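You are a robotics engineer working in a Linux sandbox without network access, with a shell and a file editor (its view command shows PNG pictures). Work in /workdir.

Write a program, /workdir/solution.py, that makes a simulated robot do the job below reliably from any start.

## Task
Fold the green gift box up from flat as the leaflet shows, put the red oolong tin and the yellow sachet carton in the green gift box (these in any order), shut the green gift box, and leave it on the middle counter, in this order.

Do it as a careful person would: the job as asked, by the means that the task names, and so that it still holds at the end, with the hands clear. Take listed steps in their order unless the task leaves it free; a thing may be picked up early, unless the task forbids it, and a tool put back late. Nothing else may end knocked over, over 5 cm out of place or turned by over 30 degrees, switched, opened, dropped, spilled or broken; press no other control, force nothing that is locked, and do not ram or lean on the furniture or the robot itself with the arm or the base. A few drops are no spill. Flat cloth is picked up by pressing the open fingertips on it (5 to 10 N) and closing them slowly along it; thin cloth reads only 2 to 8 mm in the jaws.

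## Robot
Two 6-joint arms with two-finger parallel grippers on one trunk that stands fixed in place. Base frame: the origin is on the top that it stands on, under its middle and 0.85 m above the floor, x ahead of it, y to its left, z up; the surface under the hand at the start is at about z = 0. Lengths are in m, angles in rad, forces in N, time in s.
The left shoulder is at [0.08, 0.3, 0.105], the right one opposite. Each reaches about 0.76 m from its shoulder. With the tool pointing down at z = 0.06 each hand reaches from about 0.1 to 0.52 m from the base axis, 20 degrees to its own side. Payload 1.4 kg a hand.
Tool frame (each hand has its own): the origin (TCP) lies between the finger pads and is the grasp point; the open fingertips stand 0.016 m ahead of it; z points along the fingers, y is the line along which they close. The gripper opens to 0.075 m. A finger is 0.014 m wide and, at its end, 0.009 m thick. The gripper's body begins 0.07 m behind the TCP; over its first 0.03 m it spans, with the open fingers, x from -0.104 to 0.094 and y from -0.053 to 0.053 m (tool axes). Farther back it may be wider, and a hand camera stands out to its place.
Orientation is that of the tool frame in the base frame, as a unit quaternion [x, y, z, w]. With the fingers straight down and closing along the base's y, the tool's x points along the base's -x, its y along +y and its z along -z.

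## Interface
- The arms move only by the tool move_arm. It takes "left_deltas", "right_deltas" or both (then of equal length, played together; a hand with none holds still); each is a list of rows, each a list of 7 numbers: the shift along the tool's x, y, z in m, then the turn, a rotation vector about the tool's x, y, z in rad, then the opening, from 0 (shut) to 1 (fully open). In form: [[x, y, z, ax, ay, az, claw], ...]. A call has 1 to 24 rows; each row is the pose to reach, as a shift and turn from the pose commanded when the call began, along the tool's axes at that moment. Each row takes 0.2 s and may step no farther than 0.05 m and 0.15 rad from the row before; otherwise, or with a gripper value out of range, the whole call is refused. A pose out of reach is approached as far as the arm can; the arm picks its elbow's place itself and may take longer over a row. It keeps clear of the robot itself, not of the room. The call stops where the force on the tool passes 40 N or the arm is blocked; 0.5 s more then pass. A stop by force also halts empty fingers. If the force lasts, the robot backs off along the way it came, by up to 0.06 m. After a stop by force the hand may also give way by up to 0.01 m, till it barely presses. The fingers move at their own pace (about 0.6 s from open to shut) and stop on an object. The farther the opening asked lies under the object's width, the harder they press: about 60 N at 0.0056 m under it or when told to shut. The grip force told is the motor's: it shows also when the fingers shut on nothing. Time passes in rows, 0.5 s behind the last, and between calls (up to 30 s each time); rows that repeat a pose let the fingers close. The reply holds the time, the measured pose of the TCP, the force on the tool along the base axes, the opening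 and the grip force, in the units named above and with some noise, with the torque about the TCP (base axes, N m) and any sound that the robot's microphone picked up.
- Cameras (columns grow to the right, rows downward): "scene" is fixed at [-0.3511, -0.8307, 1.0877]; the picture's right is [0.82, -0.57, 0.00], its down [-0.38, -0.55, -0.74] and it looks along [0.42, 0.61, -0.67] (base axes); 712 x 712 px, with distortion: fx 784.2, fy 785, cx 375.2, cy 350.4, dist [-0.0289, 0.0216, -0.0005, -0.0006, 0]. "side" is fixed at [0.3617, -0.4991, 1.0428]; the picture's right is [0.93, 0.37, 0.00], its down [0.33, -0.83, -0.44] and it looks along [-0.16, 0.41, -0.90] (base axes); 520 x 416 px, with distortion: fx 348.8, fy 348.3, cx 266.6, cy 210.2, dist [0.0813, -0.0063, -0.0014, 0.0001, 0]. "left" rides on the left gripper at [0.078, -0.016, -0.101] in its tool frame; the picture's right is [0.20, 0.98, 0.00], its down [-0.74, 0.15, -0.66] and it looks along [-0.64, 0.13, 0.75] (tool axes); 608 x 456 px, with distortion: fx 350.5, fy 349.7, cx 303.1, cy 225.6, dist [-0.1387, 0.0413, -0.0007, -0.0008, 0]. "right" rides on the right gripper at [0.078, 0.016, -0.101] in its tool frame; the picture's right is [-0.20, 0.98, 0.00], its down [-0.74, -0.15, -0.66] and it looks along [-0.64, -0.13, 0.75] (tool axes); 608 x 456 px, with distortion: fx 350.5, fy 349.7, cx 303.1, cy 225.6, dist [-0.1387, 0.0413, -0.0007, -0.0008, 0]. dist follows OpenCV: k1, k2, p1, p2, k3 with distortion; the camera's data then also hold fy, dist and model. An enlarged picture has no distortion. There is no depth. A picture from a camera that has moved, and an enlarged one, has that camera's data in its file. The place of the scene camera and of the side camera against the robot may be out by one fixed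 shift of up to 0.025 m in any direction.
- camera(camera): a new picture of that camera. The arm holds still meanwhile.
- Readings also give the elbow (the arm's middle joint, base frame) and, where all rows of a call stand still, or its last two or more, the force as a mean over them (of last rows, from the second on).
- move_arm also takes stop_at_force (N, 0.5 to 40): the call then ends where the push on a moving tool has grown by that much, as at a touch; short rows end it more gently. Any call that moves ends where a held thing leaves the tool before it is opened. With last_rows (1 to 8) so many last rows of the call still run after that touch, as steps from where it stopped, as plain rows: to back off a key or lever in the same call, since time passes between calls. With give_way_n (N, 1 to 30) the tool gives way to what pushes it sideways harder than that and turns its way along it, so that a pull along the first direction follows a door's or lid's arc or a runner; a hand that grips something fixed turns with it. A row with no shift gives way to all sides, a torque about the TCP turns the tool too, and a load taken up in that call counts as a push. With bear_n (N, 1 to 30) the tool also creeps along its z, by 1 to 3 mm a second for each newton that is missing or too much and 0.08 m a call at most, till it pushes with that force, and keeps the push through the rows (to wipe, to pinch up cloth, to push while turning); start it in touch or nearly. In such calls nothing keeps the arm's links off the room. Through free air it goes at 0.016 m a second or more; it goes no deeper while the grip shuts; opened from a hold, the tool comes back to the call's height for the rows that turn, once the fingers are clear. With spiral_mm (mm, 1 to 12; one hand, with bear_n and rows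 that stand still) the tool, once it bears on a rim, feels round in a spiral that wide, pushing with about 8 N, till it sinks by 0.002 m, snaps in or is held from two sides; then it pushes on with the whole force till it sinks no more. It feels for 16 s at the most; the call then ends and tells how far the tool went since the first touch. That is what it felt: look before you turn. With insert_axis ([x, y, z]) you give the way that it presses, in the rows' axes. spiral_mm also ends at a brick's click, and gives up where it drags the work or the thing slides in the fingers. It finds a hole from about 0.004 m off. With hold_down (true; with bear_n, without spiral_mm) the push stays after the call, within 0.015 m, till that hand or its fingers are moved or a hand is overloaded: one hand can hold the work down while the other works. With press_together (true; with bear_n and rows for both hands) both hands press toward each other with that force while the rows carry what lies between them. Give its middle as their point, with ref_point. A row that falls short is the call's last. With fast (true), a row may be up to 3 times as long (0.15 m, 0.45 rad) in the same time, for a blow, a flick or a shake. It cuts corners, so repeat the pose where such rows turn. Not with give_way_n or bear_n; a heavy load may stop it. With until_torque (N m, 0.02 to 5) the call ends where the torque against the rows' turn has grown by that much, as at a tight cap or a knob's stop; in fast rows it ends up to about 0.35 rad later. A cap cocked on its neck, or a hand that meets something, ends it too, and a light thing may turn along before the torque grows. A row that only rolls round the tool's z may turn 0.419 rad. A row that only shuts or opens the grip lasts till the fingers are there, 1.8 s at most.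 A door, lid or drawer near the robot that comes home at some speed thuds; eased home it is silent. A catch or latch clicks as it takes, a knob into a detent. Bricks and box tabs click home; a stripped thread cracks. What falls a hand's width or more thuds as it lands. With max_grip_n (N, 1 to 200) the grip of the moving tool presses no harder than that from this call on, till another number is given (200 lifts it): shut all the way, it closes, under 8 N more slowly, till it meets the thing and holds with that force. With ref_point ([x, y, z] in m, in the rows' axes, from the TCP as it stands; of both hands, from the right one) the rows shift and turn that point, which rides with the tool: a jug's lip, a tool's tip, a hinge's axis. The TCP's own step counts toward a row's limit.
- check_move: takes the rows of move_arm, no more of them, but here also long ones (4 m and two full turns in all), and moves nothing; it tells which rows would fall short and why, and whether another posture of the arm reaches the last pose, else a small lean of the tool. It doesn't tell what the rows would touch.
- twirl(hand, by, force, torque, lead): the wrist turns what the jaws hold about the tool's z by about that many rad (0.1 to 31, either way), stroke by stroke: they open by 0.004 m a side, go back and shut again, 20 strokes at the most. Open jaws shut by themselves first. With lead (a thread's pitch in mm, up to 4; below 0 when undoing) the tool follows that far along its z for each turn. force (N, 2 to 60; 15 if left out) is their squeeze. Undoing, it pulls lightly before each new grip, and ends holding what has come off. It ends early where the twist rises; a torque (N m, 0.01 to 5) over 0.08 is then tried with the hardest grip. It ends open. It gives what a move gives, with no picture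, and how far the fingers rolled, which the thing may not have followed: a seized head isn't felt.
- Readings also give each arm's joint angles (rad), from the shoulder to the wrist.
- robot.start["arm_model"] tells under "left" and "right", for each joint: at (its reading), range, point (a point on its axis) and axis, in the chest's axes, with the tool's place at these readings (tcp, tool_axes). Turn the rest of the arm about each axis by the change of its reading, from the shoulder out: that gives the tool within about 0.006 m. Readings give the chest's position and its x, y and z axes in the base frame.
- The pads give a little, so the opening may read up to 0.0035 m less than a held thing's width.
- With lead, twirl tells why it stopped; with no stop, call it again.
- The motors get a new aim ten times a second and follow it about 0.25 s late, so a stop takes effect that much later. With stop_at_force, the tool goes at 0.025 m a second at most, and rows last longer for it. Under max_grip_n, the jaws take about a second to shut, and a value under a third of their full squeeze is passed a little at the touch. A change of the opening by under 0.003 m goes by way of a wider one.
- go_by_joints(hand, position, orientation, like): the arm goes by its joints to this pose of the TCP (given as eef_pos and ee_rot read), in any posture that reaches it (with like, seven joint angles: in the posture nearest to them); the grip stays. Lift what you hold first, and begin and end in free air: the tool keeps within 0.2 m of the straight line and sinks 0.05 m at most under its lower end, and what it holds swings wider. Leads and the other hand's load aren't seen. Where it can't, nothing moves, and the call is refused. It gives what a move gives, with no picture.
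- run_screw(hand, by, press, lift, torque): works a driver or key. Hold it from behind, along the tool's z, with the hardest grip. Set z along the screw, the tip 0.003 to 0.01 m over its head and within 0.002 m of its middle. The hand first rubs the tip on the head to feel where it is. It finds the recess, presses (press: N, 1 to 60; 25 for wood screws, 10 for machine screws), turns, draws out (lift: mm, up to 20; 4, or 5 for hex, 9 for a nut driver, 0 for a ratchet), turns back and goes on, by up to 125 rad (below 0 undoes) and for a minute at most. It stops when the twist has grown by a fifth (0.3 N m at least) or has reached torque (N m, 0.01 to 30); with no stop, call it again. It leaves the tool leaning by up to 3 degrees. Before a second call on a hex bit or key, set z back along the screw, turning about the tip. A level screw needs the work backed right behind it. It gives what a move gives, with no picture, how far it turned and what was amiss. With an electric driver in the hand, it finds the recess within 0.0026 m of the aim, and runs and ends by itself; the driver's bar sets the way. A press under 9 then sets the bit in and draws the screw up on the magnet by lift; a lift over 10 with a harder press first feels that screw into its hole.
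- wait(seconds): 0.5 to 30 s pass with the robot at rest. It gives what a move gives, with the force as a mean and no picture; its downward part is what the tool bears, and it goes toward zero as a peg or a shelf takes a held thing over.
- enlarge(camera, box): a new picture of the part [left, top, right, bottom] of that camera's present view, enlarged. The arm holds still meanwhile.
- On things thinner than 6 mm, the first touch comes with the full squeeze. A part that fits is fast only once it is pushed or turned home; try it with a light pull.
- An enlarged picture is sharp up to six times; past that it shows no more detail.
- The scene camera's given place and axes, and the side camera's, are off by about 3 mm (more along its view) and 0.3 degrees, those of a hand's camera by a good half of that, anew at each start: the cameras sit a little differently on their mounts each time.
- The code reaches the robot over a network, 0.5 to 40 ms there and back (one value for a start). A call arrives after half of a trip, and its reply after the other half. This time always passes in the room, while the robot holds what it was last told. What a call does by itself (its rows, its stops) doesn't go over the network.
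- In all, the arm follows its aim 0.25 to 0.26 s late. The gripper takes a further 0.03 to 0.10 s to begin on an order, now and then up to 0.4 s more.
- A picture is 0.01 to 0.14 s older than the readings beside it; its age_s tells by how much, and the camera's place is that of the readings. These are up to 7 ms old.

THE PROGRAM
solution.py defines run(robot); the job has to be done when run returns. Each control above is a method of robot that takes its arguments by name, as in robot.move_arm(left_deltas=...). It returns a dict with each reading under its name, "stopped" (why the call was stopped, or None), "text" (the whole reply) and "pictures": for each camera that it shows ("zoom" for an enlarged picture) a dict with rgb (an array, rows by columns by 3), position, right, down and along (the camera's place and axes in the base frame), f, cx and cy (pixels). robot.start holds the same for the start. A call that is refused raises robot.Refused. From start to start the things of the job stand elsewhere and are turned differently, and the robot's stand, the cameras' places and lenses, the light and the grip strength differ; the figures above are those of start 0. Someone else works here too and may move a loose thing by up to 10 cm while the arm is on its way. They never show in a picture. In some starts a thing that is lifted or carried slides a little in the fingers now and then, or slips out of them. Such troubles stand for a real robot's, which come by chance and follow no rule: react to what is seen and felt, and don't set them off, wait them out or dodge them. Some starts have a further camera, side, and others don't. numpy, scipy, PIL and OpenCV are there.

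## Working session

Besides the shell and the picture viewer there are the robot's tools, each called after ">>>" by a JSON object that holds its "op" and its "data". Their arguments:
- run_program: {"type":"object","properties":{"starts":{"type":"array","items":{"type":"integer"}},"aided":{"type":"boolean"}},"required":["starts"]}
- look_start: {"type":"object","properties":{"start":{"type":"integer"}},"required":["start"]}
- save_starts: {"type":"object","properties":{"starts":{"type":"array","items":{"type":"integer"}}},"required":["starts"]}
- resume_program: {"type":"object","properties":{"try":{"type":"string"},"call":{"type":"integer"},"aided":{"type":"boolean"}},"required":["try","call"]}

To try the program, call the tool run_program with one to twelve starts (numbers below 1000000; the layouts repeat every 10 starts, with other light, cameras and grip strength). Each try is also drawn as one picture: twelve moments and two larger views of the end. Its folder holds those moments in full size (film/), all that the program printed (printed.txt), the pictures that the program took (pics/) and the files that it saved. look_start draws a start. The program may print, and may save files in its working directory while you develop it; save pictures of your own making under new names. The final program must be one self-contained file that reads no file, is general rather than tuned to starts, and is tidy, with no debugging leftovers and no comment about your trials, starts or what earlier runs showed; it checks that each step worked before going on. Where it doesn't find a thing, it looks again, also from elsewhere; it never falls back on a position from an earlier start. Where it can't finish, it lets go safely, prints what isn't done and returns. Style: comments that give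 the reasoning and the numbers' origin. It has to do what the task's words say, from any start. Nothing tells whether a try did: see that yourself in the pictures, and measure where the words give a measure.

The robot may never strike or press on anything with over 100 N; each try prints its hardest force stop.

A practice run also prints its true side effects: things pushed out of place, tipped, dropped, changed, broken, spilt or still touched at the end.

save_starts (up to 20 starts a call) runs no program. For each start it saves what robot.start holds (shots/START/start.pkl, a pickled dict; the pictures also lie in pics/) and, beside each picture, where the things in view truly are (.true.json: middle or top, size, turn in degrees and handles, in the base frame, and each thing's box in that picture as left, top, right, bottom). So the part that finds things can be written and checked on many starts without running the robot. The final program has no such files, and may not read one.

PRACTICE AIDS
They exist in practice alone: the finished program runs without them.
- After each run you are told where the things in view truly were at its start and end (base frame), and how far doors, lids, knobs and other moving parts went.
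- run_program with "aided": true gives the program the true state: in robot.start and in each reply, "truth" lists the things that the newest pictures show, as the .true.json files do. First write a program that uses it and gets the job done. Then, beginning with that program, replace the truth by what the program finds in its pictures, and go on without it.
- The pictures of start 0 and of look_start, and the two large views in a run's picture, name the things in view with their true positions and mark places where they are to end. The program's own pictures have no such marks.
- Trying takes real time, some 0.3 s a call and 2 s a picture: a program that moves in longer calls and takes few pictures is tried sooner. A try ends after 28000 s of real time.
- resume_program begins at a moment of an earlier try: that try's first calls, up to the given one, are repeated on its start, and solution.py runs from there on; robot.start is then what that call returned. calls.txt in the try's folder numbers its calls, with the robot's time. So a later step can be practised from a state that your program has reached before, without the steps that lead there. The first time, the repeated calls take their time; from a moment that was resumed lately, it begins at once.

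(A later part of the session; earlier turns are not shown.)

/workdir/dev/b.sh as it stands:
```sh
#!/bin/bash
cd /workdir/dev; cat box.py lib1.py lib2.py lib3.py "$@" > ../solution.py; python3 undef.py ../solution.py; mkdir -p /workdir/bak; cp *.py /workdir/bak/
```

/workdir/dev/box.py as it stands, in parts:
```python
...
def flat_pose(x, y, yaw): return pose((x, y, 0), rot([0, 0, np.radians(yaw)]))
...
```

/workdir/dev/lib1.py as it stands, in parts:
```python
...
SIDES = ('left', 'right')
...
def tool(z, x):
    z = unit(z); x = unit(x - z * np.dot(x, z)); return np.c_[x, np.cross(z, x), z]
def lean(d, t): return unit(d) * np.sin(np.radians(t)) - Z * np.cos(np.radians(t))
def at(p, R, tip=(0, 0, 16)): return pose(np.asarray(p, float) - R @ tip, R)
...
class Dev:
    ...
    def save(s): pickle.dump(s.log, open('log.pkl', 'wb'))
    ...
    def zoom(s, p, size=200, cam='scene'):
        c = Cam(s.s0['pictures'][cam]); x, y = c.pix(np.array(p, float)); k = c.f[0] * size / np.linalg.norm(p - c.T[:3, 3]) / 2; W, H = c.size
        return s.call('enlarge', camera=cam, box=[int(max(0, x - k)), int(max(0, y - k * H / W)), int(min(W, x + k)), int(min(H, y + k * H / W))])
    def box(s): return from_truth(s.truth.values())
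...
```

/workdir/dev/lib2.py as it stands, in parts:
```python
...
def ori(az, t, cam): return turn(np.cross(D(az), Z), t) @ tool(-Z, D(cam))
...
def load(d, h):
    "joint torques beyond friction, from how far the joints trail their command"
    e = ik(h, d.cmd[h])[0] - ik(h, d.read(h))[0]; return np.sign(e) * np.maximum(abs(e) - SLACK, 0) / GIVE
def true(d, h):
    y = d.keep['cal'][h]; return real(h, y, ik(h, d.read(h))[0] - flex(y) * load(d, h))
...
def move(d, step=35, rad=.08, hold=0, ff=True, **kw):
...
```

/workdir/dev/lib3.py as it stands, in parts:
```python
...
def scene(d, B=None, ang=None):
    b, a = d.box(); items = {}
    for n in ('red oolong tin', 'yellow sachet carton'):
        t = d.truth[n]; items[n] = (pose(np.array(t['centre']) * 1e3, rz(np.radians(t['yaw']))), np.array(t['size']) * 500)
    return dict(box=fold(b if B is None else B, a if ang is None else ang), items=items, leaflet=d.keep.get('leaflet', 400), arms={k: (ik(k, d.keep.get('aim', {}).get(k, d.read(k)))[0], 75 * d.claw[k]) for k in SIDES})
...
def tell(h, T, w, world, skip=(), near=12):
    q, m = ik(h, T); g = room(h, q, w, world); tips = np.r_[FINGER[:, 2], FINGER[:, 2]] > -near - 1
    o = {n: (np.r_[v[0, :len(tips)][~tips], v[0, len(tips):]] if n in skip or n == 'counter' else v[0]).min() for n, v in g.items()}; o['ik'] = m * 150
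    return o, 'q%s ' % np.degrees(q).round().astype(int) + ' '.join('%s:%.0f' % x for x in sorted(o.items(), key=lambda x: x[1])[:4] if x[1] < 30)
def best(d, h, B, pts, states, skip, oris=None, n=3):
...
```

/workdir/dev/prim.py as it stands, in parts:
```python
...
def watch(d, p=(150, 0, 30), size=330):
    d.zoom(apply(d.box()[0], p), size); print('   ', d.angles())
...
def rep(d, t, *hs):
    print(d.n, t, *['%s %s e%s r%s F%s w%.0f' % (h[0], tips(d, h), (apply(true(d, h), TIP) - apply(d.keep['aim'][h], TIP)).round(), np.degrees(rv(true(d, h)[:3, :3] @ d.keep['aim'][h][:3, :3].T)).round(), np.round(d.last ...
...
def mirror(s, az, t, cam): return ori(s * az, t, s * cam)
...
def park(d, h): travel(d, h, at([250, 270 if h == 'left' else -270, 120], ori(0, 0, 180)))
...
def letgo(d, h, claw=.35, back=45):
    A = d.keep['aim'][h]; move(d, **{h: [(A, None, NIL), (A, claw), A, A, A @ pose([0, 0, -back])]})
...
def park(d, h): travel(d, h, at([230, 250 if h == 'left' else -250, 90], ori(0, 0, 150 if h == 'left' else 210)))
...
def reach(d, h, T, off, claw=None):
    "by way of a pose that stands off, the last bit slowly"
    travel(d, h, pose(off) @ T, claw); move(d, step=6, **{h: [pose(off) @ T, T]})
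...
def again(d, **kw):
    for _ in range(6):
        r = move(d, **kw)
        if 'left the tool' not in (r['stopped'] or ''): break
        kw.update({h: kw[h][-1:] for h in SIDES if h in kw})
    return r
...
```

```bash
cd /workdir; sed -n '1,70p;93,94p;120,163p;203,208p;237,240p;259,268p;319,405p' dev/prim.py; cat dev/e34.py; tail -n 30 runs/068_start9/printed.txt
```

```text
def begin(robot):
    d = Dev(robot); B, _ = d.box(); d.keep['start'] = n = {41: 3, 29: 5, 69: 9}[round(B[1, 3])]
    d.keep['cal'] = pickle.load(open('/workdir/dev/cal.pkl', 'rb'))[n]; return d
def corner(R, w, *dirs):
    "tip corner (tool frame) farthest along the sum of dirs"
    C = np.array([[x, y * (w / 2 + 8), 16] for x in (-7, 7) for y in (-1, 1)]); return C[np.argmax(C @ R.T @ sum(dirs))]
def watch(d, p=(150, 0, 30), size=330):
    d.zoom(apply(d.box()[0], p), size); print('   ', d.angles())
def tips(d, h, B=None): return apply(inv(d.box()[0] if B is None else B) @ true(d, h), TIP)
def rep(d, t, *hs):
    print(d.n, t, *['%s %s e%s r%s F%s w%.0f' % (h[0], tips(d, h), (apply(true(d, h), TIP) - apply(d.keep['aim'][h], TIP)).round(), np.degrees(rv(true(d, h)[:3, :3] @ d.keep['aim'][h][:3, :3].T)).round(), np.round(d.last[h + '_wrist_force']), d.width(h)) for h in hs], d.angles())
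def touches(d, Ts, force=8):
    "how much higher than T the surface is felt"
    move(d, step=3, **{h: [up(3) @ T, up(-5) @ T] for h, T in Ts.items()}); out = {}
    for h, T in Ts.items():
        F = d.last[h + '_wrist_force'][2]; out[h] = apply(true(d, h), TIP)[2] - apply(T, TIP)[2] + .03 * max(F, 0); print(d.n, 'touch', h, '%.1f F%.0f' % (out[h], F))
    return out
def pull(d, to):
    B = d.box()[0]; U = B[:3, 0]; R = tool(lean(U, 9), -U); T = {}
    for h, s in zip(SIDES, (1, -1)):
        T[h] = at(apply(B, [59, s * 142, 0]), R, [7, 0, 16]); travel(d, h, up(15) @ T[h], 0)
    dz = touches(d, T); G = {h: at([52, s * 136, 0], B[:3, :3].T @ R, [7, 0, 16]) for h, s in zip(SIDES, (1, -1))}
    move(d, step=8, rad=.03, hold=2, **{h: [(up(dz[h]) @ T[h], None, NIL), up(dz[h]) @ B @ G[h], up(dz[h]) @ to @ G[h]] for h in SIDES})
    A = {h: true(d, h) for h in SIDES}; move(d, **{h: [pose([3, 0, 3]) @ A[h], pose([3, 0, 50]) @ A[h]] for h in SIDES}); watch(d)
def hold(d, h, p, R, force=25, claw=0):
    "press the fingertips on the card at point p"
    T = at(p, R); T = up(p[2] - apply(T, corner(R, 75 * claw, -Z))[2]) @ T
    travel(d, h, up(12) @ T, claw); dz = touches(d, {h: T})[h]
    move(d, **{h: [(up(dz) @ T, None, -force * Z)]}); rep(d, 'hold', h)
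def leave(d, h, off=(0, 0, 40), claw=None):
    T = true(d, h); move(d, **{h: [(T, claw, NIL), pose(off) @ T]})
END = dict(front=61.1, tuck=53.9, innerL=58.5, innerR=58.5)
def bent(n, th): return {n: th / 2, 'top' + n[-1]: th / 2} if n[:5] == 'inner' else {n: th}
def total(a, n): return a[n] + a.get('top' + n[-1], 0) if n[:5] == 'inner' else a[n]
def arc(n, along, R, drop, th):
    "shut jaws touching panel n (parent flat) from outside at fold angle th (box frame)"
    c, ax, out = HINGE[n]; T = fold(np.eye(4), bent(n, th))[n]; p = apply(T, c + ax * along + out * END[n] - 1.5 * Z)
    return at(p - drop * (Z if th < 90 else T[:3, :3] @ out), R, [0, -8 * np.sign(R[:, 1] @ out), 16])
def lift(d, h, n, along, R, ths, N=7, wait=0, rest=None):
    "raise the free edge of panel n, whose parent lies flat, with the back of the shut jaws"
    B, a = d.box(); c, ax, out = HINGE[n]; t0 = total(a, n); dz = 0; O = B[:3, :3] @ out
    z0 = apply(arc(n, along, R(t0), 0, t0), TIP)[2]; drop = np.clip(z0 - 2, 0, 13)
    def P(th, o=0, z=0): return up(dz + z) @ B @ pose(out * o) @ arc(n, along, R(th), drop, th)
    def F(th): return -O * np.interp(th, [45, 90, 150], [N, 3, 1.5]) + Z * np.interp(th, [90, 150], [0, -3])
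    travel(d, h, P(t0, 8, 18 + drop), 0); B = seen(d, h)
    if drop < 4: dz = touches(d, {h: P(t0, 5, .4)})[h] + .4
    move(d, step=3, **{h: [(P(t0, 5), None, NIL), P(t0, 0), (P(t0), None, F(0))]}); rep(d, 'pre', h)
    move(d, step=1, **{h: [P(t0, 0, 2)]}); t0 += 2
    for th in ths:
        move(d, step=4 if t0 < 45 else 8, **{h: [(P(t), None, F(t)) for t in np.linspace(t0, th, 6)[1:]]}); d.look(h); rep(d, th, h); t0 = th
    if wait: d.call('wait', seconds=wait)
    t0 = max(.55 * (th - 13), 5) if rest is None else rest
    move(d, step=8, **{h: [(P(th - 10), None, F(th) / 2)] + [(P(t, 2), None, NIL) for t in np.linspace(th - 15, t0, 5)] + [P(t0, 10), P(t0, 10, 30)]}); d.look(h); rep(d, 'rest', h)
def earpinch(n, be, r=38, v=98):
    s = 1 if n[-1] == 'L' else -1; t = 1 if n[0] == 'b' else -1; b = np.radians(be)
    return at([t * (51.4 + r), s * v, 1.5], tool(-np.array([t * np.sin(b), s * np.cos(b), 0]), np.array([-t, s, 0.])))
def run(robot):
    import traceback
    d = resume(robot, *FROM) if FROM else begin(robot)
    try: job(d)
    except Exception as e: print('FAILED', repr(e), [(f.name, f.lineno) for f in traceback.extract_tb(e.__traceback__)])
    finally: d.save()
def sweep(d, h, P, ths, F=None, n=5, look=(30, 0, 70), size=380, name=''):
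    for a, b in zip(ths, ths[1:]):
        move(d, step=12, **{h: [(P(t), None, NIL if F is None else F(t)) for t in np.linspace(a, b, n + 1)[1:]]}); d.zoom(apply(d.box()[0], look), size); rep(d, name + str(b), h)
def wingpush(B, th, off=0):
    k = np.interp(th, [60, 110], [0, 1]); R = B[:3, :3] @ ori(270, np.interp(th, [40, 100, 150], [45, 38, 15]), 180)
    return at(apply(fold(B, dict(back=th))['lid'], [170, 122.5 - 20 * k, -off]), R, [7, 0, 16 - 25 * (1 - k)])
SPAN = dict(front=[('front', 0, 61.1)], back=[('back', 0, 61.1), ('lid', 0, 99.6), ('tuck', 0, 53.9)])
for _k in 'LR': SPAN['outer' + _k] = [('outer' + _k, 0, 61), ('top' + _k, 0, 6.7), ('inner' + _k, 0, 58.5)]
def earpoint(n, r=36, z=22): return (1 if n[0] == 'b' else -1) * (51.4 + z), (1 if n[-1] == 'L' else -1) * (80 + r)
def mirror(s, az, t, cam): return ori(s * az, t, s * cam)
def letgo(d, h, claw=.35, back=45):
    A = d.keep['aim'][h]; move(d, **{h: [(A, None, NIL), (A, claw), A, A, A @ pose([0, 0, -back])]})
def earpoint(n, r=40, z=11): return (1 if n[0] == 'b' else -1) * (51.4 + z), (1 if n[-1] == 'L' else -1) * (80 + r)
EARS = dict(b=[(295, 48, 180), (310, 48, 180), (325, 48, 180), (340, 48, 180), (345, 48, 180)], f=[(275, 40, 100), (275, 40, 100), (270, 40, 90), (270, 42, 90), (265, 42, 90)])
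def ear(d, n, top=142, wait=5):
    s = 1 if n[-1] == 'L' else -1; h = SIDES[s < 0]; B, a = d.box(); K = np.array(EARS[n[0]])
    def P(th): return B @ against({**a, n: th, 'back': 80, 'front': 83}, n, earpoint(n), mirror(s, *[np.interp(th, [0, 45, 90, 120, 150], k) for k in K.T]))
    def F(th): return 1.5 * fold(B, {**a, n: th})[n][:3, 2]
    travel(d, h, pose(-7 * F(a[n]) + 6 * Z) @ P(a[n]), 0)
    for x, y in ((a[n], 30), (30, 60), (60, 90), (90, top)):
        move(d, step=10, **{h: [(P(t), None, F(t)) for t in np.linspace(x, y, 4)]}); d.look(h); rep(d, n + str(y), h)
    d.call('wait', seconds=wait)
    move(d, step=12, **{h: [(P(t), None, NIL) for t in np.linspace(top, 75, 6)] + [pose([0, 40 * s, 30]) @ P(75)]}); watch(d, (0, 0, 50), 380)
def park(d, h): travel(d, h, at([230, 250 if h == 'left' else -250, 90], ori(0, 0, 150 if h == 'left' else 210)))
EARS['b'][3:] = [(330, 48, 170), (330, 48, 165)]
def wallhold(d, h, to, force=10):
    s = 1 if h == 'left' else -1; B, a = d.box(); G = B @ wallgrip(s, a, 48, 28)
    travel(d, h, G @ pose([0, 0, -35]), .35); move(d, step=12, **{h: [G]}); move(d, hold=4, **{h: [(G, 0)]})
    G = to @ inv(B) @ G; move(d, step=12, rad=.04, hold=1, **{h: [(G, None, -2 * Z), (G, None, -force * Z)]}); rep(d, 'wall', h); watch(d, (0, 0, 50), 380)
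def wallgrip(s, a, v=48, t=28, th=81):
    c, ax, _ = HINGE['front']; return about(c, ax, th - 90) @ at([-51.4, s * v, 39], mirror(-s, 90, t, 270))
def shift(d, h, to, force=10):
    G = to @ inv(d.box()[0]) @ true(d, h); G[2, 3] = d.keep['aim'][h][2, 3]
    move(d, step=12, rad=.04, hold=1, **{h: [(G, None, -2 * Z), (G, None, -force * Z)]}); rep(d, 'shift', h)
def reach(d, h, T, off, claw=None):
    "by way of a pose that stands off, the last bit slowly"
    travel(d, h, pose(off) @ T, claw); move(d, step=6, **{h: [pose(off) @ T, T]})
def ear(d, n, top=128, wait=5):
    s = 1 if n[-1] == 'L' else -1; h = SIDES[s < 0]; B, a = d.box(); K = np.array(EARS[n[0]])
    def P(th): return B @ against({**a, n: th, 'back': 80, 'front': 83}, n, earpoint(n), mirror(s, *[np.interp(th, [0, 45, 90, 120, 150], k) for k in K.T]))
    def F(th): return 1.5 * fold(B, {**a, n: th})[n][:3, 2]
    reach(d, h, pose(-6 * F(a[n]) + 3 * Z) @ P(a[n]), [0, 10 * s, 18], 0)
    for x, y in ((a[n], 60), (60, top)):
        move(d, step=10, **{h: [(P(t), None, F(t)) for t in np.linspace(x, y, 7)]}); d.look(h); rep(d, n + str(y), h)
    d.call('wait', seconds=wait)
    move(d, step=12, **{h: [(P(t), None, NIL) for t in np.linspace(top, 75, 6)] + [pose([0, 40 * s, 30]) @ P(75)]}); watch(d, (0, 0, 50), 380)
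def RI(s): return lambda th: turn(Y, -np.interp(th, [45, 100], [0, 24])) @ tool(lean(-s * Y, np.interp(th, [45, 90, 144, 180], [-3, 0, 12, 8])), -X)
def RO(s): return lambda th: turn(Y, -np.interp(th, [0, 20, 50], [12, 22, 30])) @ tool(lean(-s * Y, np.interp(th, [45, 90], [-3, 15])), -X)
def jaw(s, p, tilt, w, fwd=30):
    "outer finger's pad edge at p"
    R = turn(X, -s * tilt) @ ori(0, fwd, 180); return at(p, R, [0, s * w / 2, 16])
def straddle(s, th, tilt, w, depth, u=-3):
    c, ax, out = HINGE['outer' + 'LR'[s < 0]]
    return jaw(s, apply(about(c, ax, th), [u, s * (83.3 + 61 - depth), 0]), tilt, w), w / 75
def against(ang, n, p, R, w=0, side=-1, anchor=TIP):
    "fingertip at blank point p of panel n, backed off along the normal till the fingers just touch that face (box frame)"
    T = fold(np.eye(4), ang)[n]; H = at(apply(T, [*p, 0 if side < 0 else CARD]), R, anchor); F = FINGER[:, :3] + [0, w / 2, 0]; r = np.r_[FINGER[:, 3], FINGER[:, 3]]
    L = apply(inv(T) @ H, np.r_[F, F * [1, -1, 1]]); e = FAR[NAMES.index(n)][np.clip(L[:, 1] + 310, 0, 619).astype(int), np.clip(L[:, 0] + 200, 0, 559).astype(int)]
    depth = (L[:, 2] if side < 0 else CARD - L[:, 2]) + np.sqrt(np.maximum(r * r - e * e, 0))
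    return pose(side * T[:3, 2] * np.max(depth[e < r], initial=0)) @ H
def over(s, th, ph, ps, r, tilt, fwd, u, w):
    k = 'LR'[s < 0]; A = {'outer' + k: th, 'top' + k: ph, 'inner' + k: ps}; R = turn(X, -s * tilt) @ ori(0, fwd, 180)
    return against(A, 'inner' + k, (u, s * (151 + r)), R, w, anchor=[0, -s * (w / 2 + 4), 16]), w / 75, fold(np.eye(4), A)['inner' + k][:3, 2]
OVER = [(10, 7, 52, 33, 36, 3, -3, 0), (25, 8, 58, 30, 32, 10, -3, 0), (45, 8, 62, 28, 28, 22, 6, 30), (65, 8, 64, 28, 25, 32, 15, 42), (88, 9, 68, 29, 24, 36, 22, 42), (90, 10, 82, 30, 25, 38, 24, 42)]
def again(d, **kw):
    for _ in range(6):
        r = move(d, **kw)
        if 'left the tool' not in (r['stopped'] or ''): break
        kw.update({h: kw[h][-1:] for h in SIDES if h in kw})
    return r
def held(s, th, x, tilt, fwd=12, u=-4):
    "shut jaws, tip x along the tool's axis short of the top crease"
    c, ax, _ = HINGE['outer' + 'LR'[s < 0]]; R = turn(X, -s * tilt) @ ori(0, fwd, 180)
    return at(apply(about(c, ax, th), [u, s * 144.3, 1.5]) - x * turn(X, -s * tilt) @ -Z, R)
def upright(d, h, th=92):
    B, a = d.box(); s = 1 if h == 'left' else -1
    def P(t): return B @ against({**a, 'front': t}, 'front', (-51.4 - 42, s * 60), mirror(s, 305, 35, 225))
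    reach(d, h, pose([-6, 0, 0]) @ P(a['front']), [-5, 0, 25], 0); move(d, step=4, hold=3, **{h: [P(a['front']), (P(th), None, 2 * X)]}); d.look(h); rep(d, 'pushed', h)
    move(d, step=5, **{h: [(P(78), None, NIL), pose([-5, 0, 30]) @ P(78)]}); d.look(h); rep(d, 'front', h)
def earhold(d, h, th=90):
    B, a = d.box(); G = earpinch('bear' + 'LR'[h == 'right'], 42)
    def P(t): return fold(B, dict(back=t))['back'] @ G
    t0 = a['back']; travel(d, h, P(t0) @ pose([0, 0, -45]), .4); move(d, step=10, **{h: [P(t0)]}); move(d, hold=4, **{h: [(P(t0), 0)]})
    move(d, step=4, hold=1, **{h: [(P(th), None, -4 * Z)]}); watch(d, (0, 0, 50), 300); rep(d, 'earhold', h)
def lift1(d, s, path, Ns, along=-20):
    "friction lift of a side flap's end through (outer, top) angles"
    k = 'LR'[s < 0]; h = SIDES[s < 0]; B, a = d.box(); O = s * B[:3, 1]; R = tool(lean(-s * Y, -3), -X); dz = 0
    def P(x, o=0, z=0):
        p = apply(fold(np.eye(4), {'outer' + k: x[0], 'top' + k: x[1]})['inner' + k], [along, s * 209.5, 0])
        return up(dz + z) @ B @ at(p + [0, s * o, 0], R, [0, -8 * s * np.sign(R[1, 1]), 16])
    travel(d, h, P((0, 0), 8, 18), 0); B = seen(d, h); dz = touches(d, {h: P((0, 0), 5, .4)})[h] + .4
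    move(d, step=3, **{h: [(P((0, 0), 5), None, NIL), P((0, 0)), (P((0, 0)), None, -Ns[0] * O)]}); rep(d, 'pre', h)
    move(d, step=1, **{h: [P((0, 0), 0, 2)]}); d.zoom(apply(B, [0, s * 140, 20]), 260)
    for x, N in zip(path, Ns):
        move(d, step=3, **{h: [(P(x), None, -N * O)]}); rep(d, x, h)
    d.call('wait', seconds=4); x = np.array(path[-1])
    move(d, step=8, **{h: [(P(x * .75), None, -O), (P(x * .5, 2), None, NIL), P(x * .4, 10), P(x * .4, 12, 30)]}); d.call('wait', seconds=1); rep(d, 'rest', h)
def backfold(d, to, top=156):
    h = 'right'; B, a = d.box(); G = earpinch('bearR', 42)
    def P(th, B=B): return fold(B, dict(back=th))['back'] @ G
    t0 = a['back']; travel(d, h, P(t0) @ pose([0, 0, -45]), .4); move(d, step=10, right=[P(t0)]); move(d, hold=4, right=[(P(t0), 0)])
    move(d, step=10, hold=1, right=[(P(t, mix(B, to, np.clip((t - t0) / 45, 0, 1))), None, -3 * Z) for t in np.linspace(t0, 137, 9)[1:]]); watch(d, (0, 0, 50), 380); rep(d, 'pinchfold', h)
    B, a = d.box(); R = ori(270, 15, 200)
    def L(th): return B @ against({**a, 'back': th}, 'back', (51.4 + 50, 45), R)
    print(tell('left', L(a['back']), 0, scene(d), ('back',), 25)[1])
    reach(d, 'left', L(a['back'] - 4), [8, 0, 20], 0); move(d, step=3, left=[(L(a['back']), None, -3 * Z)]); rep(d, 'on', 'left')
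    A = d.keep['aim'][h]; again(d, step=12, right=[(A, .2, NIL), (A, .2), A @ pose([0, 0, -45])]); rep(d, 'off', h)
    for th in (145, 151, top): move(d, step=3, hold=1, left=[(L(th), None, -6 * Z)]); d.look('left'); rep(d, th, 'left')
    d.call('wait', seconds=6); rep(d, 'held', 'left')
    move(d, step=10, left=[(L(140), None, NIL), L(125), pose([5, 5, 0]) @ L(110), pose([15, 30, 0]) @ L(100), pose([20, 90, 15]) @ L(100)]); d.call('wait', seconds=2); watch(d, (0, 0, 50), 380)
def wallhold(d, h, to=None, force=10, t=38):
    s = 1 if h == 'left' else -1; B, a = d.box(); G = B @ wallgrip(s, a, 48, t, a['front'])
    travel(d, h, G @ pose([0, 0, -35]), .35); move(d, step=12, **{h: [G]}); move(d, hold=4, **{h: [(G, 0)]})
    G = (B if to is None else to) @ wallgrip(s, a, 48, t, 89); again(d, step=12, rad=.04, hold=1, **{h: [(G, None, -2 * Z), (G, None, -force * Z)]}); d.look(h); rep(d, 'wall', h); watch(d, (0, 0, 50), 380)
def ear(d, n, top=135, wait=5):
    s = 1 if n[-1] == 'L' else -1; h = SIDES[s < 0]; B, a = d.box(); K = np.array(EARS[n[0]])
    def P(th): return B @ against({**a, n: th, 'back': 87, 'front': 88}, n, earpoint(n), mirror(s, *[np.interp(th, [0, 45, 90, 120, 150], k) for k in K.T]))
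    def F(th): return 1.5 * fold(B, {**a, n: th})[n][:3, 2]
    reach(d, h, pose(-6 * F(a[n]) + 3 * Z) @ P(a[n]), [0, 10 * s, 18], 0)
    for x, y in ((a[n], 60), (60, top)):
        move(d, step=10, **{h: [(P(t), None, F(t)) for t in np.linspace(x, y, 7)]}); d.look(h); rep(d, n + str(y), h)
    d.call('wait', seconds=wait)
    move(d, step=12, **{h: [(P(t), None, NIL) for t in np.linspace(top, 78, 6)] + [pose([0, 40 * s, 30]) @ P(78)]}); watch(d, (0, 0, 50), 380)
def raiseside(d, s, TH=90):
    k = 'LR'[s < 0]; h = SIDES[s < 0]; n = 'inner' + k; B, a = d.box(); O = s * B[:3, 1]; t0 = total(a, n)
    def end(th): return apply(fold(np.eye(4), {'top' + k: th}) [n], [-22, s * 209.5, 0])
    drop = np.clip(end(t0)[2] - 2.5, 0, 13)
    def P(th, o=0, z=0, F=0):
        p = end(th) + [0, s * o, z - drop]; w = np.clip(abs(p[1]) - 132, 18, 75)
        return B @ jaw(s, p, 3, w, np.interp(th, [35, 88], [0, 20])), w / 75, -F * O
    T, c, _ = P(t0, 7); reach(d, h, T, [0, 0, 22], c); move(d, step=3, **{h: [P(t0), P(t0, F=4)]}); rep(d, 'pre', h)
    move(d, step=5, **{h: [P(t, F=np.interp(t, [25, 60, 88], [4, 2.5, 1])) for t in np.linspace(t0, 88, 9)[1:]]}); d.look(h); rep(d, 'p2', h)
    def U(th): return B @ held(s, th, 38, 8 * th / TH, 20, u=-8)
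    move(d, step=6, **{h: [(U(0), .2, NIL)]}); again(d, hold=3, **{h: [(U(0), 0)]}); rep(d, 'pinch', h)
    again(d, step=7, hold=2, **{h: [(U(t), None, 1.5 * B[:3, :3] @ turn(X, s * t) @ Z) for t in np.linspace(0, TH, 9)[1:]]}); d.look(h); rep(d, 'up', h)
    d.call('wait', seconds=5)
    again(d, step=8, **{h: [(U(t), None, NIL) for t in (80, 68, 55)]}); G = U(55)
    move(d, step=8, **{h: [(G, .1), (pose([0, 0, 8]) @ G, .6), (pose([0, 5 * s, 45]) @ G, .7)]}); d.look(h); rep(d, 'rest', h); watch(d, (0, 80 * s, 50), 250)
def roll5(d, s, free=None):
    k = 'LR'[s < 0]; h = SIDES[s < 0]; n = 'inner' + k; B, a = d.box()
    def V(*x, F=1.5): T, c, m = over(s, *x); return B @ T, c, F * B[:3, :3] @ m
    def W(*x, F=0): T, c = straddle(s, *x); return B @ T, c, -s * F * B[:3, 1]
    x0 = (a['outer' + k], a['top' + k], a[n], 26, 36, 20, -5, 44); T, c, _ = V(*x0); reach(d, h, pose([0, 7 * s, 0]) @ T, [0, 12 * s, 8], c); rep(d, 'under', h)
    move(d, step=7, **{h: [V(*x0), V(70, 45, 5, 26, 36, 30, 0, 44), V(90, 55, 8, 26, 36, 38, 6, 44)]}); d.look(h); rep(d, 'over', h)
    move(d, step=6, **{h: [V(90, 75, 10, 26, 34, 40, 8, 42, F=2.5), V(90, 92, 12, 26, 30, 40, 8, 40, F=3)]}); d.look(h); rep(d, 'over', h)
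    if free: free()
    for x in ((20, 36, 22), (8, 30, 30), (0, 22, 34), (0, 14, 36), (0, 9, 38), (0, 3, 38)):
        r = again(d, step=6, hold=3, **{h: [W(90, *x)]}); d.look(h); rep(d, 'roll g%.0f' % d.last[h + '_finger_force'], h)
    G = W(90, 0, 9, 38)[0]
    again(d, hold=5, **{h: [(G, .3)]}); rep(d, 'loose', h); again(d, hold=5, **{h: [(G, .8)]}); rep(d, 'open', h)
    move(d, hold=1, **{h: [(up(60) @ G, .8)]}); d.call('wait', seconds=3); d.look(h); rep(d, 'away', h); watch(d, (0, 0, 50), 380)
def flaphold(d, s):
    h = SIDES[s > 0]; B = d.box()[0]; hold(d, h, apply(B, [-10, s * 101, 3]), B[:3, :3] @ mirror(s, 45, 36, 195), force=22)
def straddle(s, th, tilt, w, depth, u=8, fwd=40):
    c, ax, out = HINGE['outer' + 'LR'[s < 0]]
    return jaw(s, apply(about(c, ax, th), [u, s * (83.3 + 61 - depth), 0]), tilt, w, fwd), w / 75
def upback(d, s, th=93):
    h = SIDES[s < 0]; B, a = d.box(); n = 'wing' + 'LR'[s < 0]
    def P(t): return B @ against({**a, 'back': t}, n, (150, s * 88), mirror(s, 262, 42, 175))
    reach(d, h, pose([8, 0, 0]) @ P(a['back']), [10, 25 * s, 15], 0); move(d, step=5, hold=3, **{h: [P(a['back']), P(th)]}); watch(d, (0, 0, 50), 380); rep(d, 'pushed', h)
    move(d, step=8, **{h: [P(78), pose([8, 50 * s, 30]) @ P(78)]}); watch(d, (0, 0, 50), 380)
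FROM = ('067_start9', 218)
def job(d):
    upback(d, 1); roll5(d, 1)
    [244. -28.   6.] 0 t3 | back=76 bearL=88 bearR=-13 fearL=85 fearR=-11 front=89 outerL=46 outerR=3 topL=20 tuck=44 wingR=-5
222 pushed l [58.6 86.7 97.9] e[ 2. -0. -2.] r[-0. -1. -0.] F[4. 0. 0.] w0 [244. -28.   6.] 0 t3 | 
    [244. -28.   6.] 0 t3 | back=89
226 under l [ -4.5 169.6  58.1] e[ 0. -1. -0.] r[ 0. -0. -1.] F[1. 2. 3.] w45 [244. -28.   6.] 0 t3 | 
228 over l [-0.1 77.4 66.4] e[-3. -3. -1.] r[-0.  0. -1.] F[-1.  4.  2.] w45 [246. -30.   5.] -1 t3 | bearL=90 fearL=90 innerL=7 outerL=90 topL=67
230 over l [ 1.9 73.5 50.1] e[-3.  1.  1.] r[ 0.  1. -0.] F[-0.  2.  2.] w40 [246. -30.   5.] -1 t2 | innerL=17 topL=100
232 roll g4 l [ 3.7 72.6 48.7] e[-1.  3.  2.] r[ 1. -0. -0.] F[1. 1. 2.] w36 [246. -30.   5.] -1 t2 | innerL=30
234 roll g1 l [ 5.5 71.8 38.8] e[ 1. -1.  4.] r[-0. -1.  0.] F[ 0. -1.  3.] w30 [246. -31.   4.] -1 t2 | innerL=47
236 roll g1 l [ 6.9 75.2 31.9] e[ 1. -3.  3.] r[-1. -1.  0.] F[ 1. -4.  2.] w23 [246. -32.   3.] 0 t1 | innerL=63 outerR=1
STOP 237 stopped in row 4 (left hand): the held thing left the tool; the commanded pose is now the measured one
239 roll g0 l [ 7.7 81.9 28.8] e[ 3. -1.  2.] r[-1. -1.  0.] F[-0.  1.  0.] w14 [246. -33.   2.] -1 t0 | innerL=106 topL=70
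241 roll g6 l [ 8.4 82.6 26.6] e[ 4. -3.  2.] r[-1. -1.  0.] F[-2. -6.  5.] w10 [246. -33.   2.] -1 t0 | innerL=102 topL=78
243 roll g58 l [ 7.9 82.3 26.8] e[ 3. -6.  2.] r[-2. -1. -0.] F[-0. -0. -1.] w9 [246. -33.   2.] -1 t0 | outerR=-0
244 loose l [ 0.9 86.2 24.3] e[-4.  1. -0.] r[ 1.  0. -0.] F[-0.  6. -1.] w23 [246. -33.   2.] -1 t0 | innerL=100
245 open l [ 2.8 87.1 24.8] e[-2.  2.  0.] r[1. 0. 0.] F[-1. -4.  0.] w59 [246. -33.   2.] -1 t0 | topL=80
NOTE 247 heard: click
248 away l [ 4.2 92.1 85.5] e[-0.  7.  1.] r[1. 0. 0.] F[ 0. -0. -2.] w59 [246. -33.   2.] -1 t0 | 
    [246. -33.   2.] -1 t0 | 
```

```bash
cd /workdir/dev; cat >> prim.py <<'E'
def sidehold(d, s, to=None, force=8):
    "pinch the finished side wall"
    h = SIDES[s < 0]; B, a = d.box(); G = at([-5, s * 79.5, 40], ori(0, 25, 180))
    reach(d, h, B @ G, [-10, 0, 45], .5); move(d, hold=4, **{h: [(B @ G, 0)]}); rep(d, 'shut', h)
    G = (B if to is None else to) @ G; again(d, step=12, rad=.04, hold=1, **{h: [(G, None, -2 * Z), (G, None, -force * Z)]}); watch(d, (0, 0, 50), 380); rep(d, 'side', h)
E
cat > e35.py <<'E'
FROM = ('068_start9', 249)
def job(d):
    letgo(d, 'right'); park(d, 'right'); sidehold(d, 1, flat_pose(242, 50, 0), 2); letgo(d, 'left', .6, 60)
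    B = d.box()[0]; best(d, 'left', B, [(-10, -101, 3), (-25, -104, 3)], [(d.box()[1], B @ at([-20, -209, 0], tool(lean(Y, -3), -X)), 0), (d.box()[1], B @ at([-20, -185, 48], tool(lean(Y, -3), -X)), 0)], ('outerR',), n=6)
    print(tell('left', B @ at([-10, -101, 3], mirror(-1, 45, 36, 195)), 0, scene(d), ('outerR',), 25)[1])
E
./b.sh prim.py e35.py
```

```text
built
```

>>> {"op": "resume_program", "data": {"try": "068_start9", "call": 249, "aided": true}}

```text
start 9: the program ran to its end; ended at 515 s after 8 calls; force stops 0; side effects: none; picture: runs/069_start9/film.png
truly, at the start (base frame, m): green gift box middle [0.133, 0.069, 0.002], turned -102.0 degrees; red oolong tin middle [0.289, 0.321, 0.009], turned 114.0 degrees; green gift box inside top [0.137, 0.068, 0.003], turned -102.0 degrees; yellow sachet carton middle [0.372, -0.156, 0.009], turned 23.0 degrees; middle counter top [0.23, 0.02, 0.0], turned -90.0 degrees; gift box leaflet middle [0.504, 0.117, 0.133], turned -90.0 degrees; green gift box left lid wing middle [0.311, 0.128, 0.002], turned to 0.0 degrees (shut 90.0, open 0.0); green gift box left back ear middle [0.233, 0.153, 0.002], turned to 0.0 degrees (shut 90.0, open 0.0); green gift box left inner wall middle [0.17, 0.246, 0.002], turned to -0.0 degrees (shut 90.0, open 0.0); green gift box left wall top middle [0.163, 0.213, 0.002], turned to -0.0 degrees (shut 90.0, open 0.0); green gift box left outer wall middle [0.156, 0.18, 0.002], turned to -0.0 degrees (shut 90.0, open 0.0); green gift box right lid wing middle [0.273, -0.057, 0.002], turned to 0.0 degrees (shut 90.0, open 0.0); green gift box tuck flap middle [0.367, 0.02, 0.002], turned to -0.0 degrees (shut 90.0, open 0.0); green gift box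 lid middle [0.292, 0.035, 0.002], turned to -0.0 degrees (shut 90.0, open 0.0); green gift box back wall middle [0.213, 0.052, 0.002], turned to -0.0 degrees (shut 90.0, open 0.0); green gift box right back ear middle [0.191, -0.048, 0.002], turned to 0.0 degrees (shut 90.0, open 0.0)
truly, at the end (base frame, m): green gift box middle [0.247, -0.025, 0.002], turned -90.0 degrees; red oolong tin middle [0.299, 0.338, 0.009], turned 126.0 degrees; green gift box inside top [0.251, -0.025, 0.004], turned -90.0 degrees; yellow sachet carton middle [0.372, -0.157, 0.009], turned 23.0 degrees; middle counter top [0.23, 0.02, 0.0], turned -90.0 degrees; green gift box left inner wall middle [0.247, 0.111, 0.05], turned to 51.2 degrees (shut 90.0, open 0.0); green gift box left front ear middle [0.212, 0.065, 0.033], turned to 63.2 degrees (shut 90.0, open 0.0); green gift box left wall top middle [0.247, 0.12, 0.019], turned to 45.4 degrees (shut 90.0, open 0.0); green gift box right inner wall middle [0.248, -0.206, 0.002], turned to 0.4 degrees (shut 90.0, open 0.0); green gift box left outer wall middle [0.247, 0.088, 0.009], turned to 13.9 degrees (shut 90.0, open 0.0); green gift box left lid wing middle [0.317, 0.07, 0.111], turned to -0.3 degrees (shut 90.0, open 0.0); green gift box left back ear middle [0.281, 0.06, 0.034], turned to 77.6 degrees (shut 90.0, open 0.0); green gift box right wall top middle [0.248, -0.173, 0.002], turned to 0.5 degrees (shut 90.0, open 0.0); green gift box right lid wing middle [0.319, -0.118, 0.112], turned to -5.3 degrees (shut 90.0, open 0.0); green gift box right front ear middle [0.188, -0.127, 0.031], turned to -10.5 degrees (shut 90.0, open 0.0); green gift box right outer wall middle [0.247, -0.139, 0.002], turned to -1.3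 degrees (shut 90.0, open 0.0)
truly, parts that move: green gift box left lid wing turns from 90 (shut) to 0 (open) degrees: 0 at the start, -1.2 to 0 on the way, -0.3 at the end; green gift box left back ear turns from 90 (shut) to 0 (open) degrees: 0 at the start, 0 to 90 on the way, 77.6 at the end; green gift box left inner wall turns from 90 (shut) to 0 (open) degrees: -0 at the start, -0 to 111 on the way, 51.2 at the end; green gift box left wall top turns from 90 (shut) to 0 (open) degrees: -0 at the start, -0 to 99.5 on the way, 45.4 at the end; green gift box left outer wall turns from 90 (shut) to 0 (open) degrees: -0 at the start, -0 to 90.4 on the way, 13.9 at the end; green gift box right lid wing turns from 90 (shut) to 0 (open) degrees: 0 at the start, -5.3 to 0 on the way, -5.3 at the end; green gift box tuck flap turns from 90 (shut) to 0 (open) degrees: -0 at the start, -0 to -0 on the way, -0 at the end; green gift box lid turns from 90 (shut) to 0 (open) degrees: -0 at the start, -0.5 to -0 on the way, -0.3 at the end
254 shut l [ -6.1 148.8  46.8] e[6. 1. 7.] r[ 1. -2. -1.] F[-2.  7.  1.] w2 [ 254. -102.    2.] 0 t1 | back=82 bearL=78 bearR=-13 fearL=63 fearR=-10 front=85 innerL=54 outerR=-2 topL=37 tuck=44 wingR=-5
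    [247. -25.   2.] 0 t1 | innerL=52
256 side l [ -5.3 151.9  47.1] e[ 5. -3.  7.] r[-1. -2.  0.] F[-2. -1.  0.] w2 [247. -25.   2.] 0 t1 | 
(3.3, 'front', (-25, -104, 3), (300, 28, 180))
(2.6, 'lid', (-10, -101, 3), (300, 40, 150))
(-0.1, 'fearR', (-10, -101, 3), (340, 28, 220))
(-1.4, 'lid', (-10, -101, 3), (300, 40, 180))
(-1.4, 'front', (-10, -101, 3), (320, 28, 200))
(-2.9, 'front', (-10, -101, 3), (320, 40, 170))
q[-69  22 109  15 -14 -50] front:5 fearR:5 floor:7 lid:12
```

View /workdir/runs/069_start9/film.png

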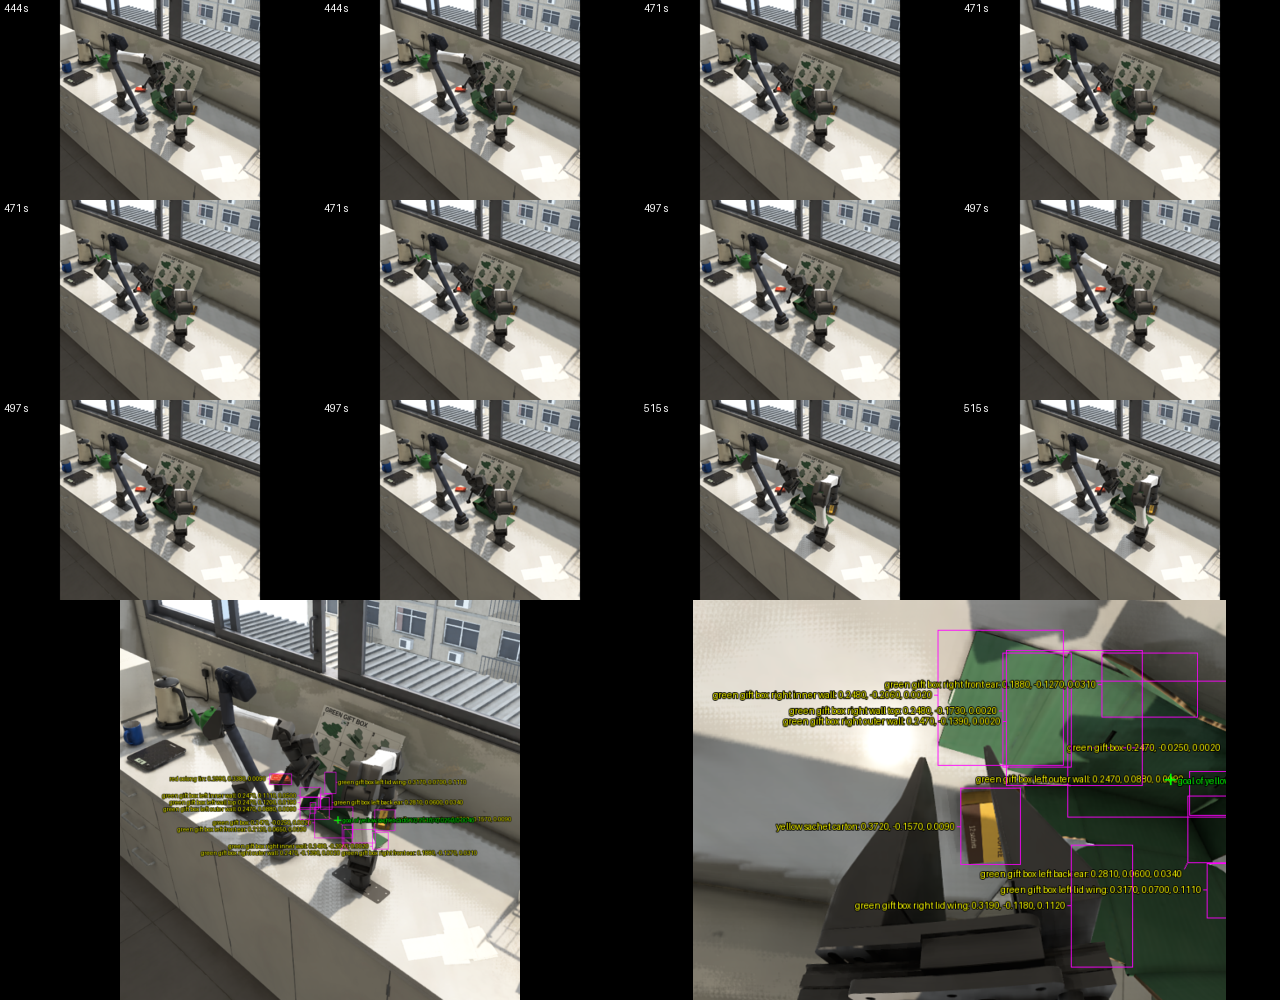

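```bash
cd /workdir; diff <(cut -c1-110 runs/068_start9/calls.txt) <(cut -c1-110 runs/069_start9/calls.txt) | head -30
```

```text
221c221
< 221 463.1 s move_arm
---
> 221 463.0 s move_arm
227,249c227,257
< 227 476.0 s move_arm
< 228 476.1 s camera
< 229 477.9 s move_arm
< 230 477.9 s camera
< 231 480.2 s move_arm
< 232 480.2 s camera
< 233 482.5 s move_arm
< 234 482.5 s camera
< 235 484.6 s move_arm
< 236 484.6 s camera
< 237 485.8 s move_arm
< 238 487.1 s move_arm
< 239 487.1 s camera
< 240 488.5 s move_arm
< 241 488.5 s camera
< 242 489.9 s move_arm
< 243 489.9 s camera
< 244 491.7 s move_arm
< 245 493.4 s move_arm
< 246 494.5 s move_arm
< 247 498.1 s wait
< 248 498.1 s camera
< 249 498.1 s enlarge
---
> 227 475.9 s move_arm
```

```bash
cd /workdir; ls runs/069_start9/film runs/069_start9/pics | head -50; sed -n 218,260p runs/069_start9/calls.txt | tr '\n' ';'; python3 -c "
from PIL import Image
import glob
fs=sorted(glob.glob('runs/069_start9/film/*'))
print(fs)
ims=[Image.open(f).crop((250,250,600,520)).resize((525,405)) for f in [fs[i] for i in (2,5,8,10)]]
W=Image.new('RGB',(1050,810))
for i,m in enumerate(ims): W.paste(m,(i%2*525,i//2*405))
W.save('/tmp/m.png')"
```

```text
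runs/069_start9/film:
00_444s.png
01_444s.png
02_471s.png
03_471s.png
04_471s.png
05_471s.png
06_497s.png
07_497s.png
08_497s.png
09_497s.png
10_515s.png
11_515s.png

runs/069_start9/pics:
304_zoom.json
304_zoom.png
311_zoom.json
311_zoom.png
218 451.5 s move_arm;219 457.8 s move_arm;220 459.9 s move_arm;221 463.0 s move_arm;222 463.1 s enlarge;223 466.1 s move_arm;224 466.1 s enlarge;225 471.0 s move_arm;226 472.3 s move_arm;227 475.9 s move_arm;228 475.9 s camera;229 477.8 s move_arm;230 477.8 s camera;231 480.3 s move_arm;232 480.3 s camera;233 482.1 s move_arm;234 482.1 s camera;235 483.7 s move_arm;236 483.7 s camera;237 485.6 s move_arm;238 486.9 s move_arm;239 486.9 s camera;240 487.9 s move_arm;241 487.9 s camera;242 489.3 s move_arm;243 489.3 s camera;244 491.1 s move_arm;245 492.8 s move_arm;246 493.9 s move_arm;247 497.5 s wait;248 497.5 s camera;249 497.5 s enlarge;250 499.4 s move_arm;251 505.4 s move_arm;252 506.5 s move_arm;253 508.9 s move_arm;254 510.4 s move_arm;255 513.0 s move_arm;256 513.0 s enlarge;257 514.7 s move_arm;['runs/069_start9/film/00_444s.png', 'runs/069_start9/film/01_444s.png', 'runs/069_start9/film/02_471s.png', 'runs/069_start9/film/03_471s.png', 'runs/069_start9/film/04_471s.png', 'runs/069_start9/film/05_471s.png', 'runs/069_start9/film/06_497s.png', 'runs/069_start9/film/07_497s.png', 'runs/069_start9/film/08_497s.png', 'runs/069_start9/film/09_497s.png', 'runs/069_start9/film/10_515s.png', 'runs/069_start9/film/11_515s.png']
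```

View /tmp/m.png

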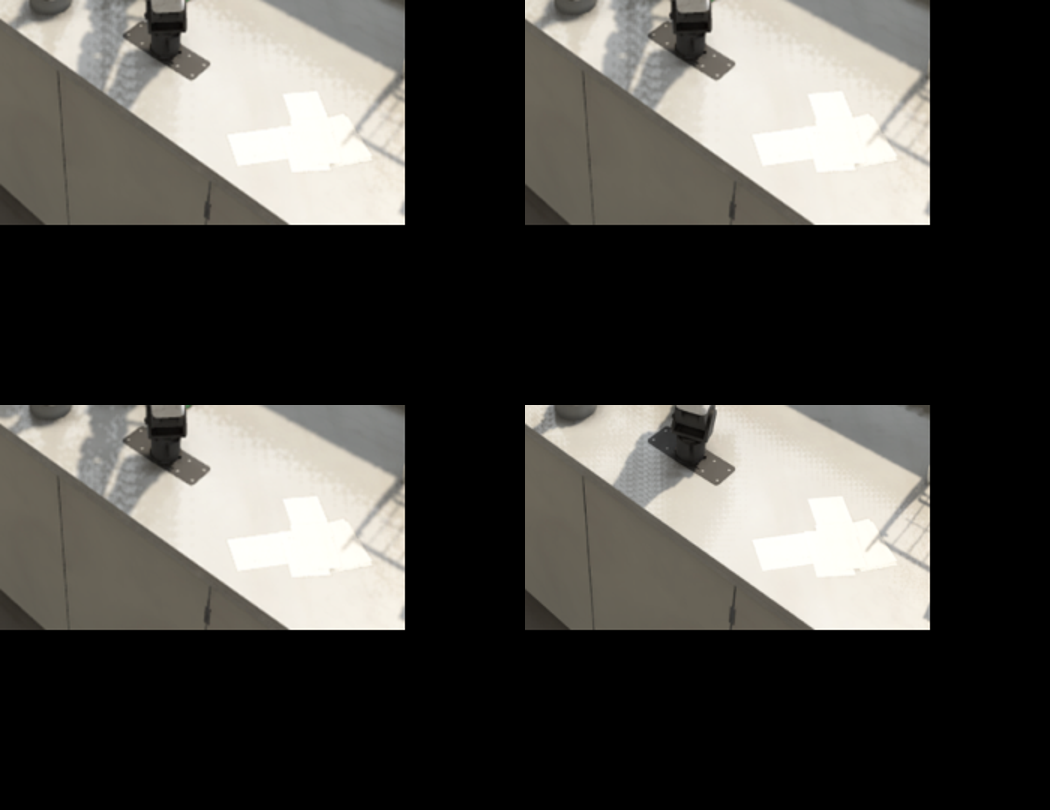

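```bash
cd /workdir; ls runs/068_start9/pics | tail -4; python3 -c "
from PIL import Image
import glob
fs=[sorted(glob.glob('runs/068_start9/pics/*zoom.png'))[-1]]+sorted(glob.glob('runs/069_start9/pics/*.png'))
W=Image.new('RGB',(1350,450))
for i,f in enumerate(fs): W.paste(Image.open(f).resize((450,450)),(i*450,0))
W.save('/tmp/m.png')"
```

```text
301_left.json
301_left.png
302_zoom.json
302_zoom.png
```

View /tmp/m.png

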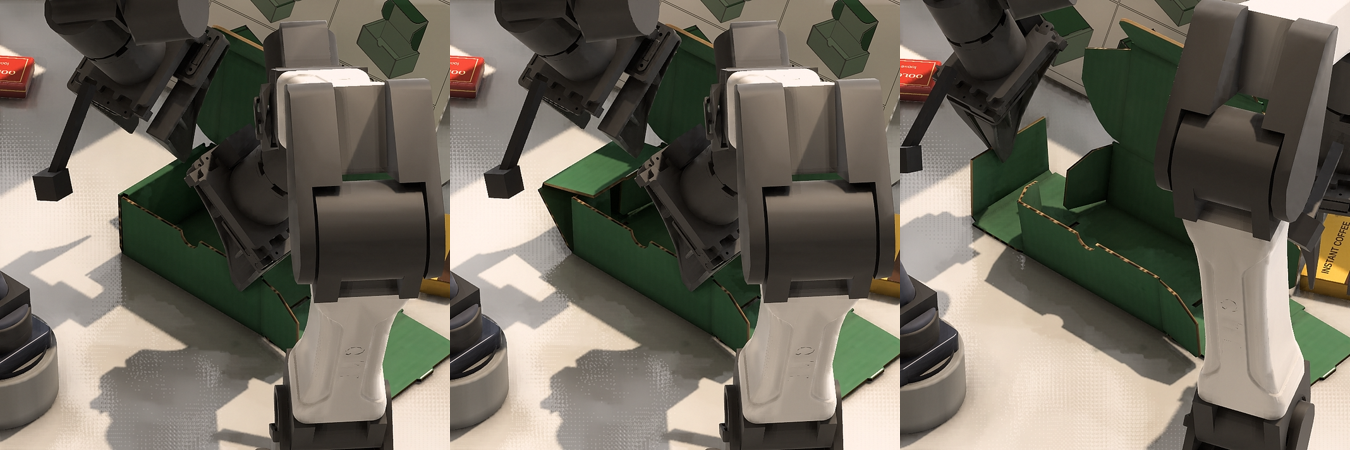

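```bash
cd /workdir; python3 -c "
import json,glob
f=sorted(glob.glob('shots/9/pics/*scene.true.json'))[0]
t=json.load(open(f))
t=t if isinstance(t,list) else t.get('things',t)
for x in t:
  if x['name'] in('red oolong tin','yellow sachet carton','green gift box','green gift box inside','gift box leaflet','green gift box lid','middle counter'): print(x)
"; ls runs | head -8; ls runs/002*/pics | head -20
```

```text
{'name': 'green gift box', 'centre': [0.133, 0.069, 0.002], 'size': [0.166, 0.103, 0.003], 'yaw': -102.0, 'tilt': 0, 'foot_top_z': [0.0, 0.003], 'box': [287, 373, 359, 430]}
{'name': 'red oolong tin', 'centre': [0.289, 0.321, 0.009], 'size': [0.088, 0.052, 0.017], 'yaw': 114.0, 'tilt': 0, 'foot_top_z': [0.0, 0.017], 'box': [267, 312, 310, 334]}
{'name': 'green gift box inside', 'top': [0.137, 0.068, 0.003], 'size': [0.122, 0.076], 'yaw': -102.0}
{'name': 'yellow sachet carton', 'centre': [0.372, -0.156, 0.009], 'size': [0.094, 0.055, 0.017], 'yaw': 23.0, 'tilt': 0, 'foot_top_z': [0.0, 0.017], 'box': [470, 376, 489, 410]}
{'name': 'middle counter', 'top': [0.23, 0.02, 0.0], 'size': [1.04, 0.64], 'yaw': -90.0}
{'name': 'gift box leaflet', 'centre': [0.504, 0.117, 0.133], 'size': [0.42, 0.193, 0.265], 'yaw': -90.0, 'tilt': 0, 'foot_top_z': [0.0, 0.265], 'box': [323, 189, 509, 367]}
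{'name': 'green gift box lid', 'centre': [0.292, 0.035, 0.002], 'moves': 'turns', 'axis': [-0.2, -0.98, 0.0], 'pivot': [0.243, 0.046, 0.002], 'now': -0.0, 'shut_open': [90.0, 0.0], 'box': [341, 350, 417, 398]}
002_start6
003_start1
004_start1
005_start1
006_start1
007_start1
008_start1
009_start1
000_left.json
000_left.png
000_right.json
000_right.png
000_scene.json
000_scene.png
000_side.json
000_side.png
001_zoom.json
001_zoom.png
002_zoom.json
002_zoom.png
003_zoom.json
003_zoom.png
004_zoom.json
004_zoom.png
005_zoom.json
005_zoom.png
006_zoom.json
006_zoom.png
```

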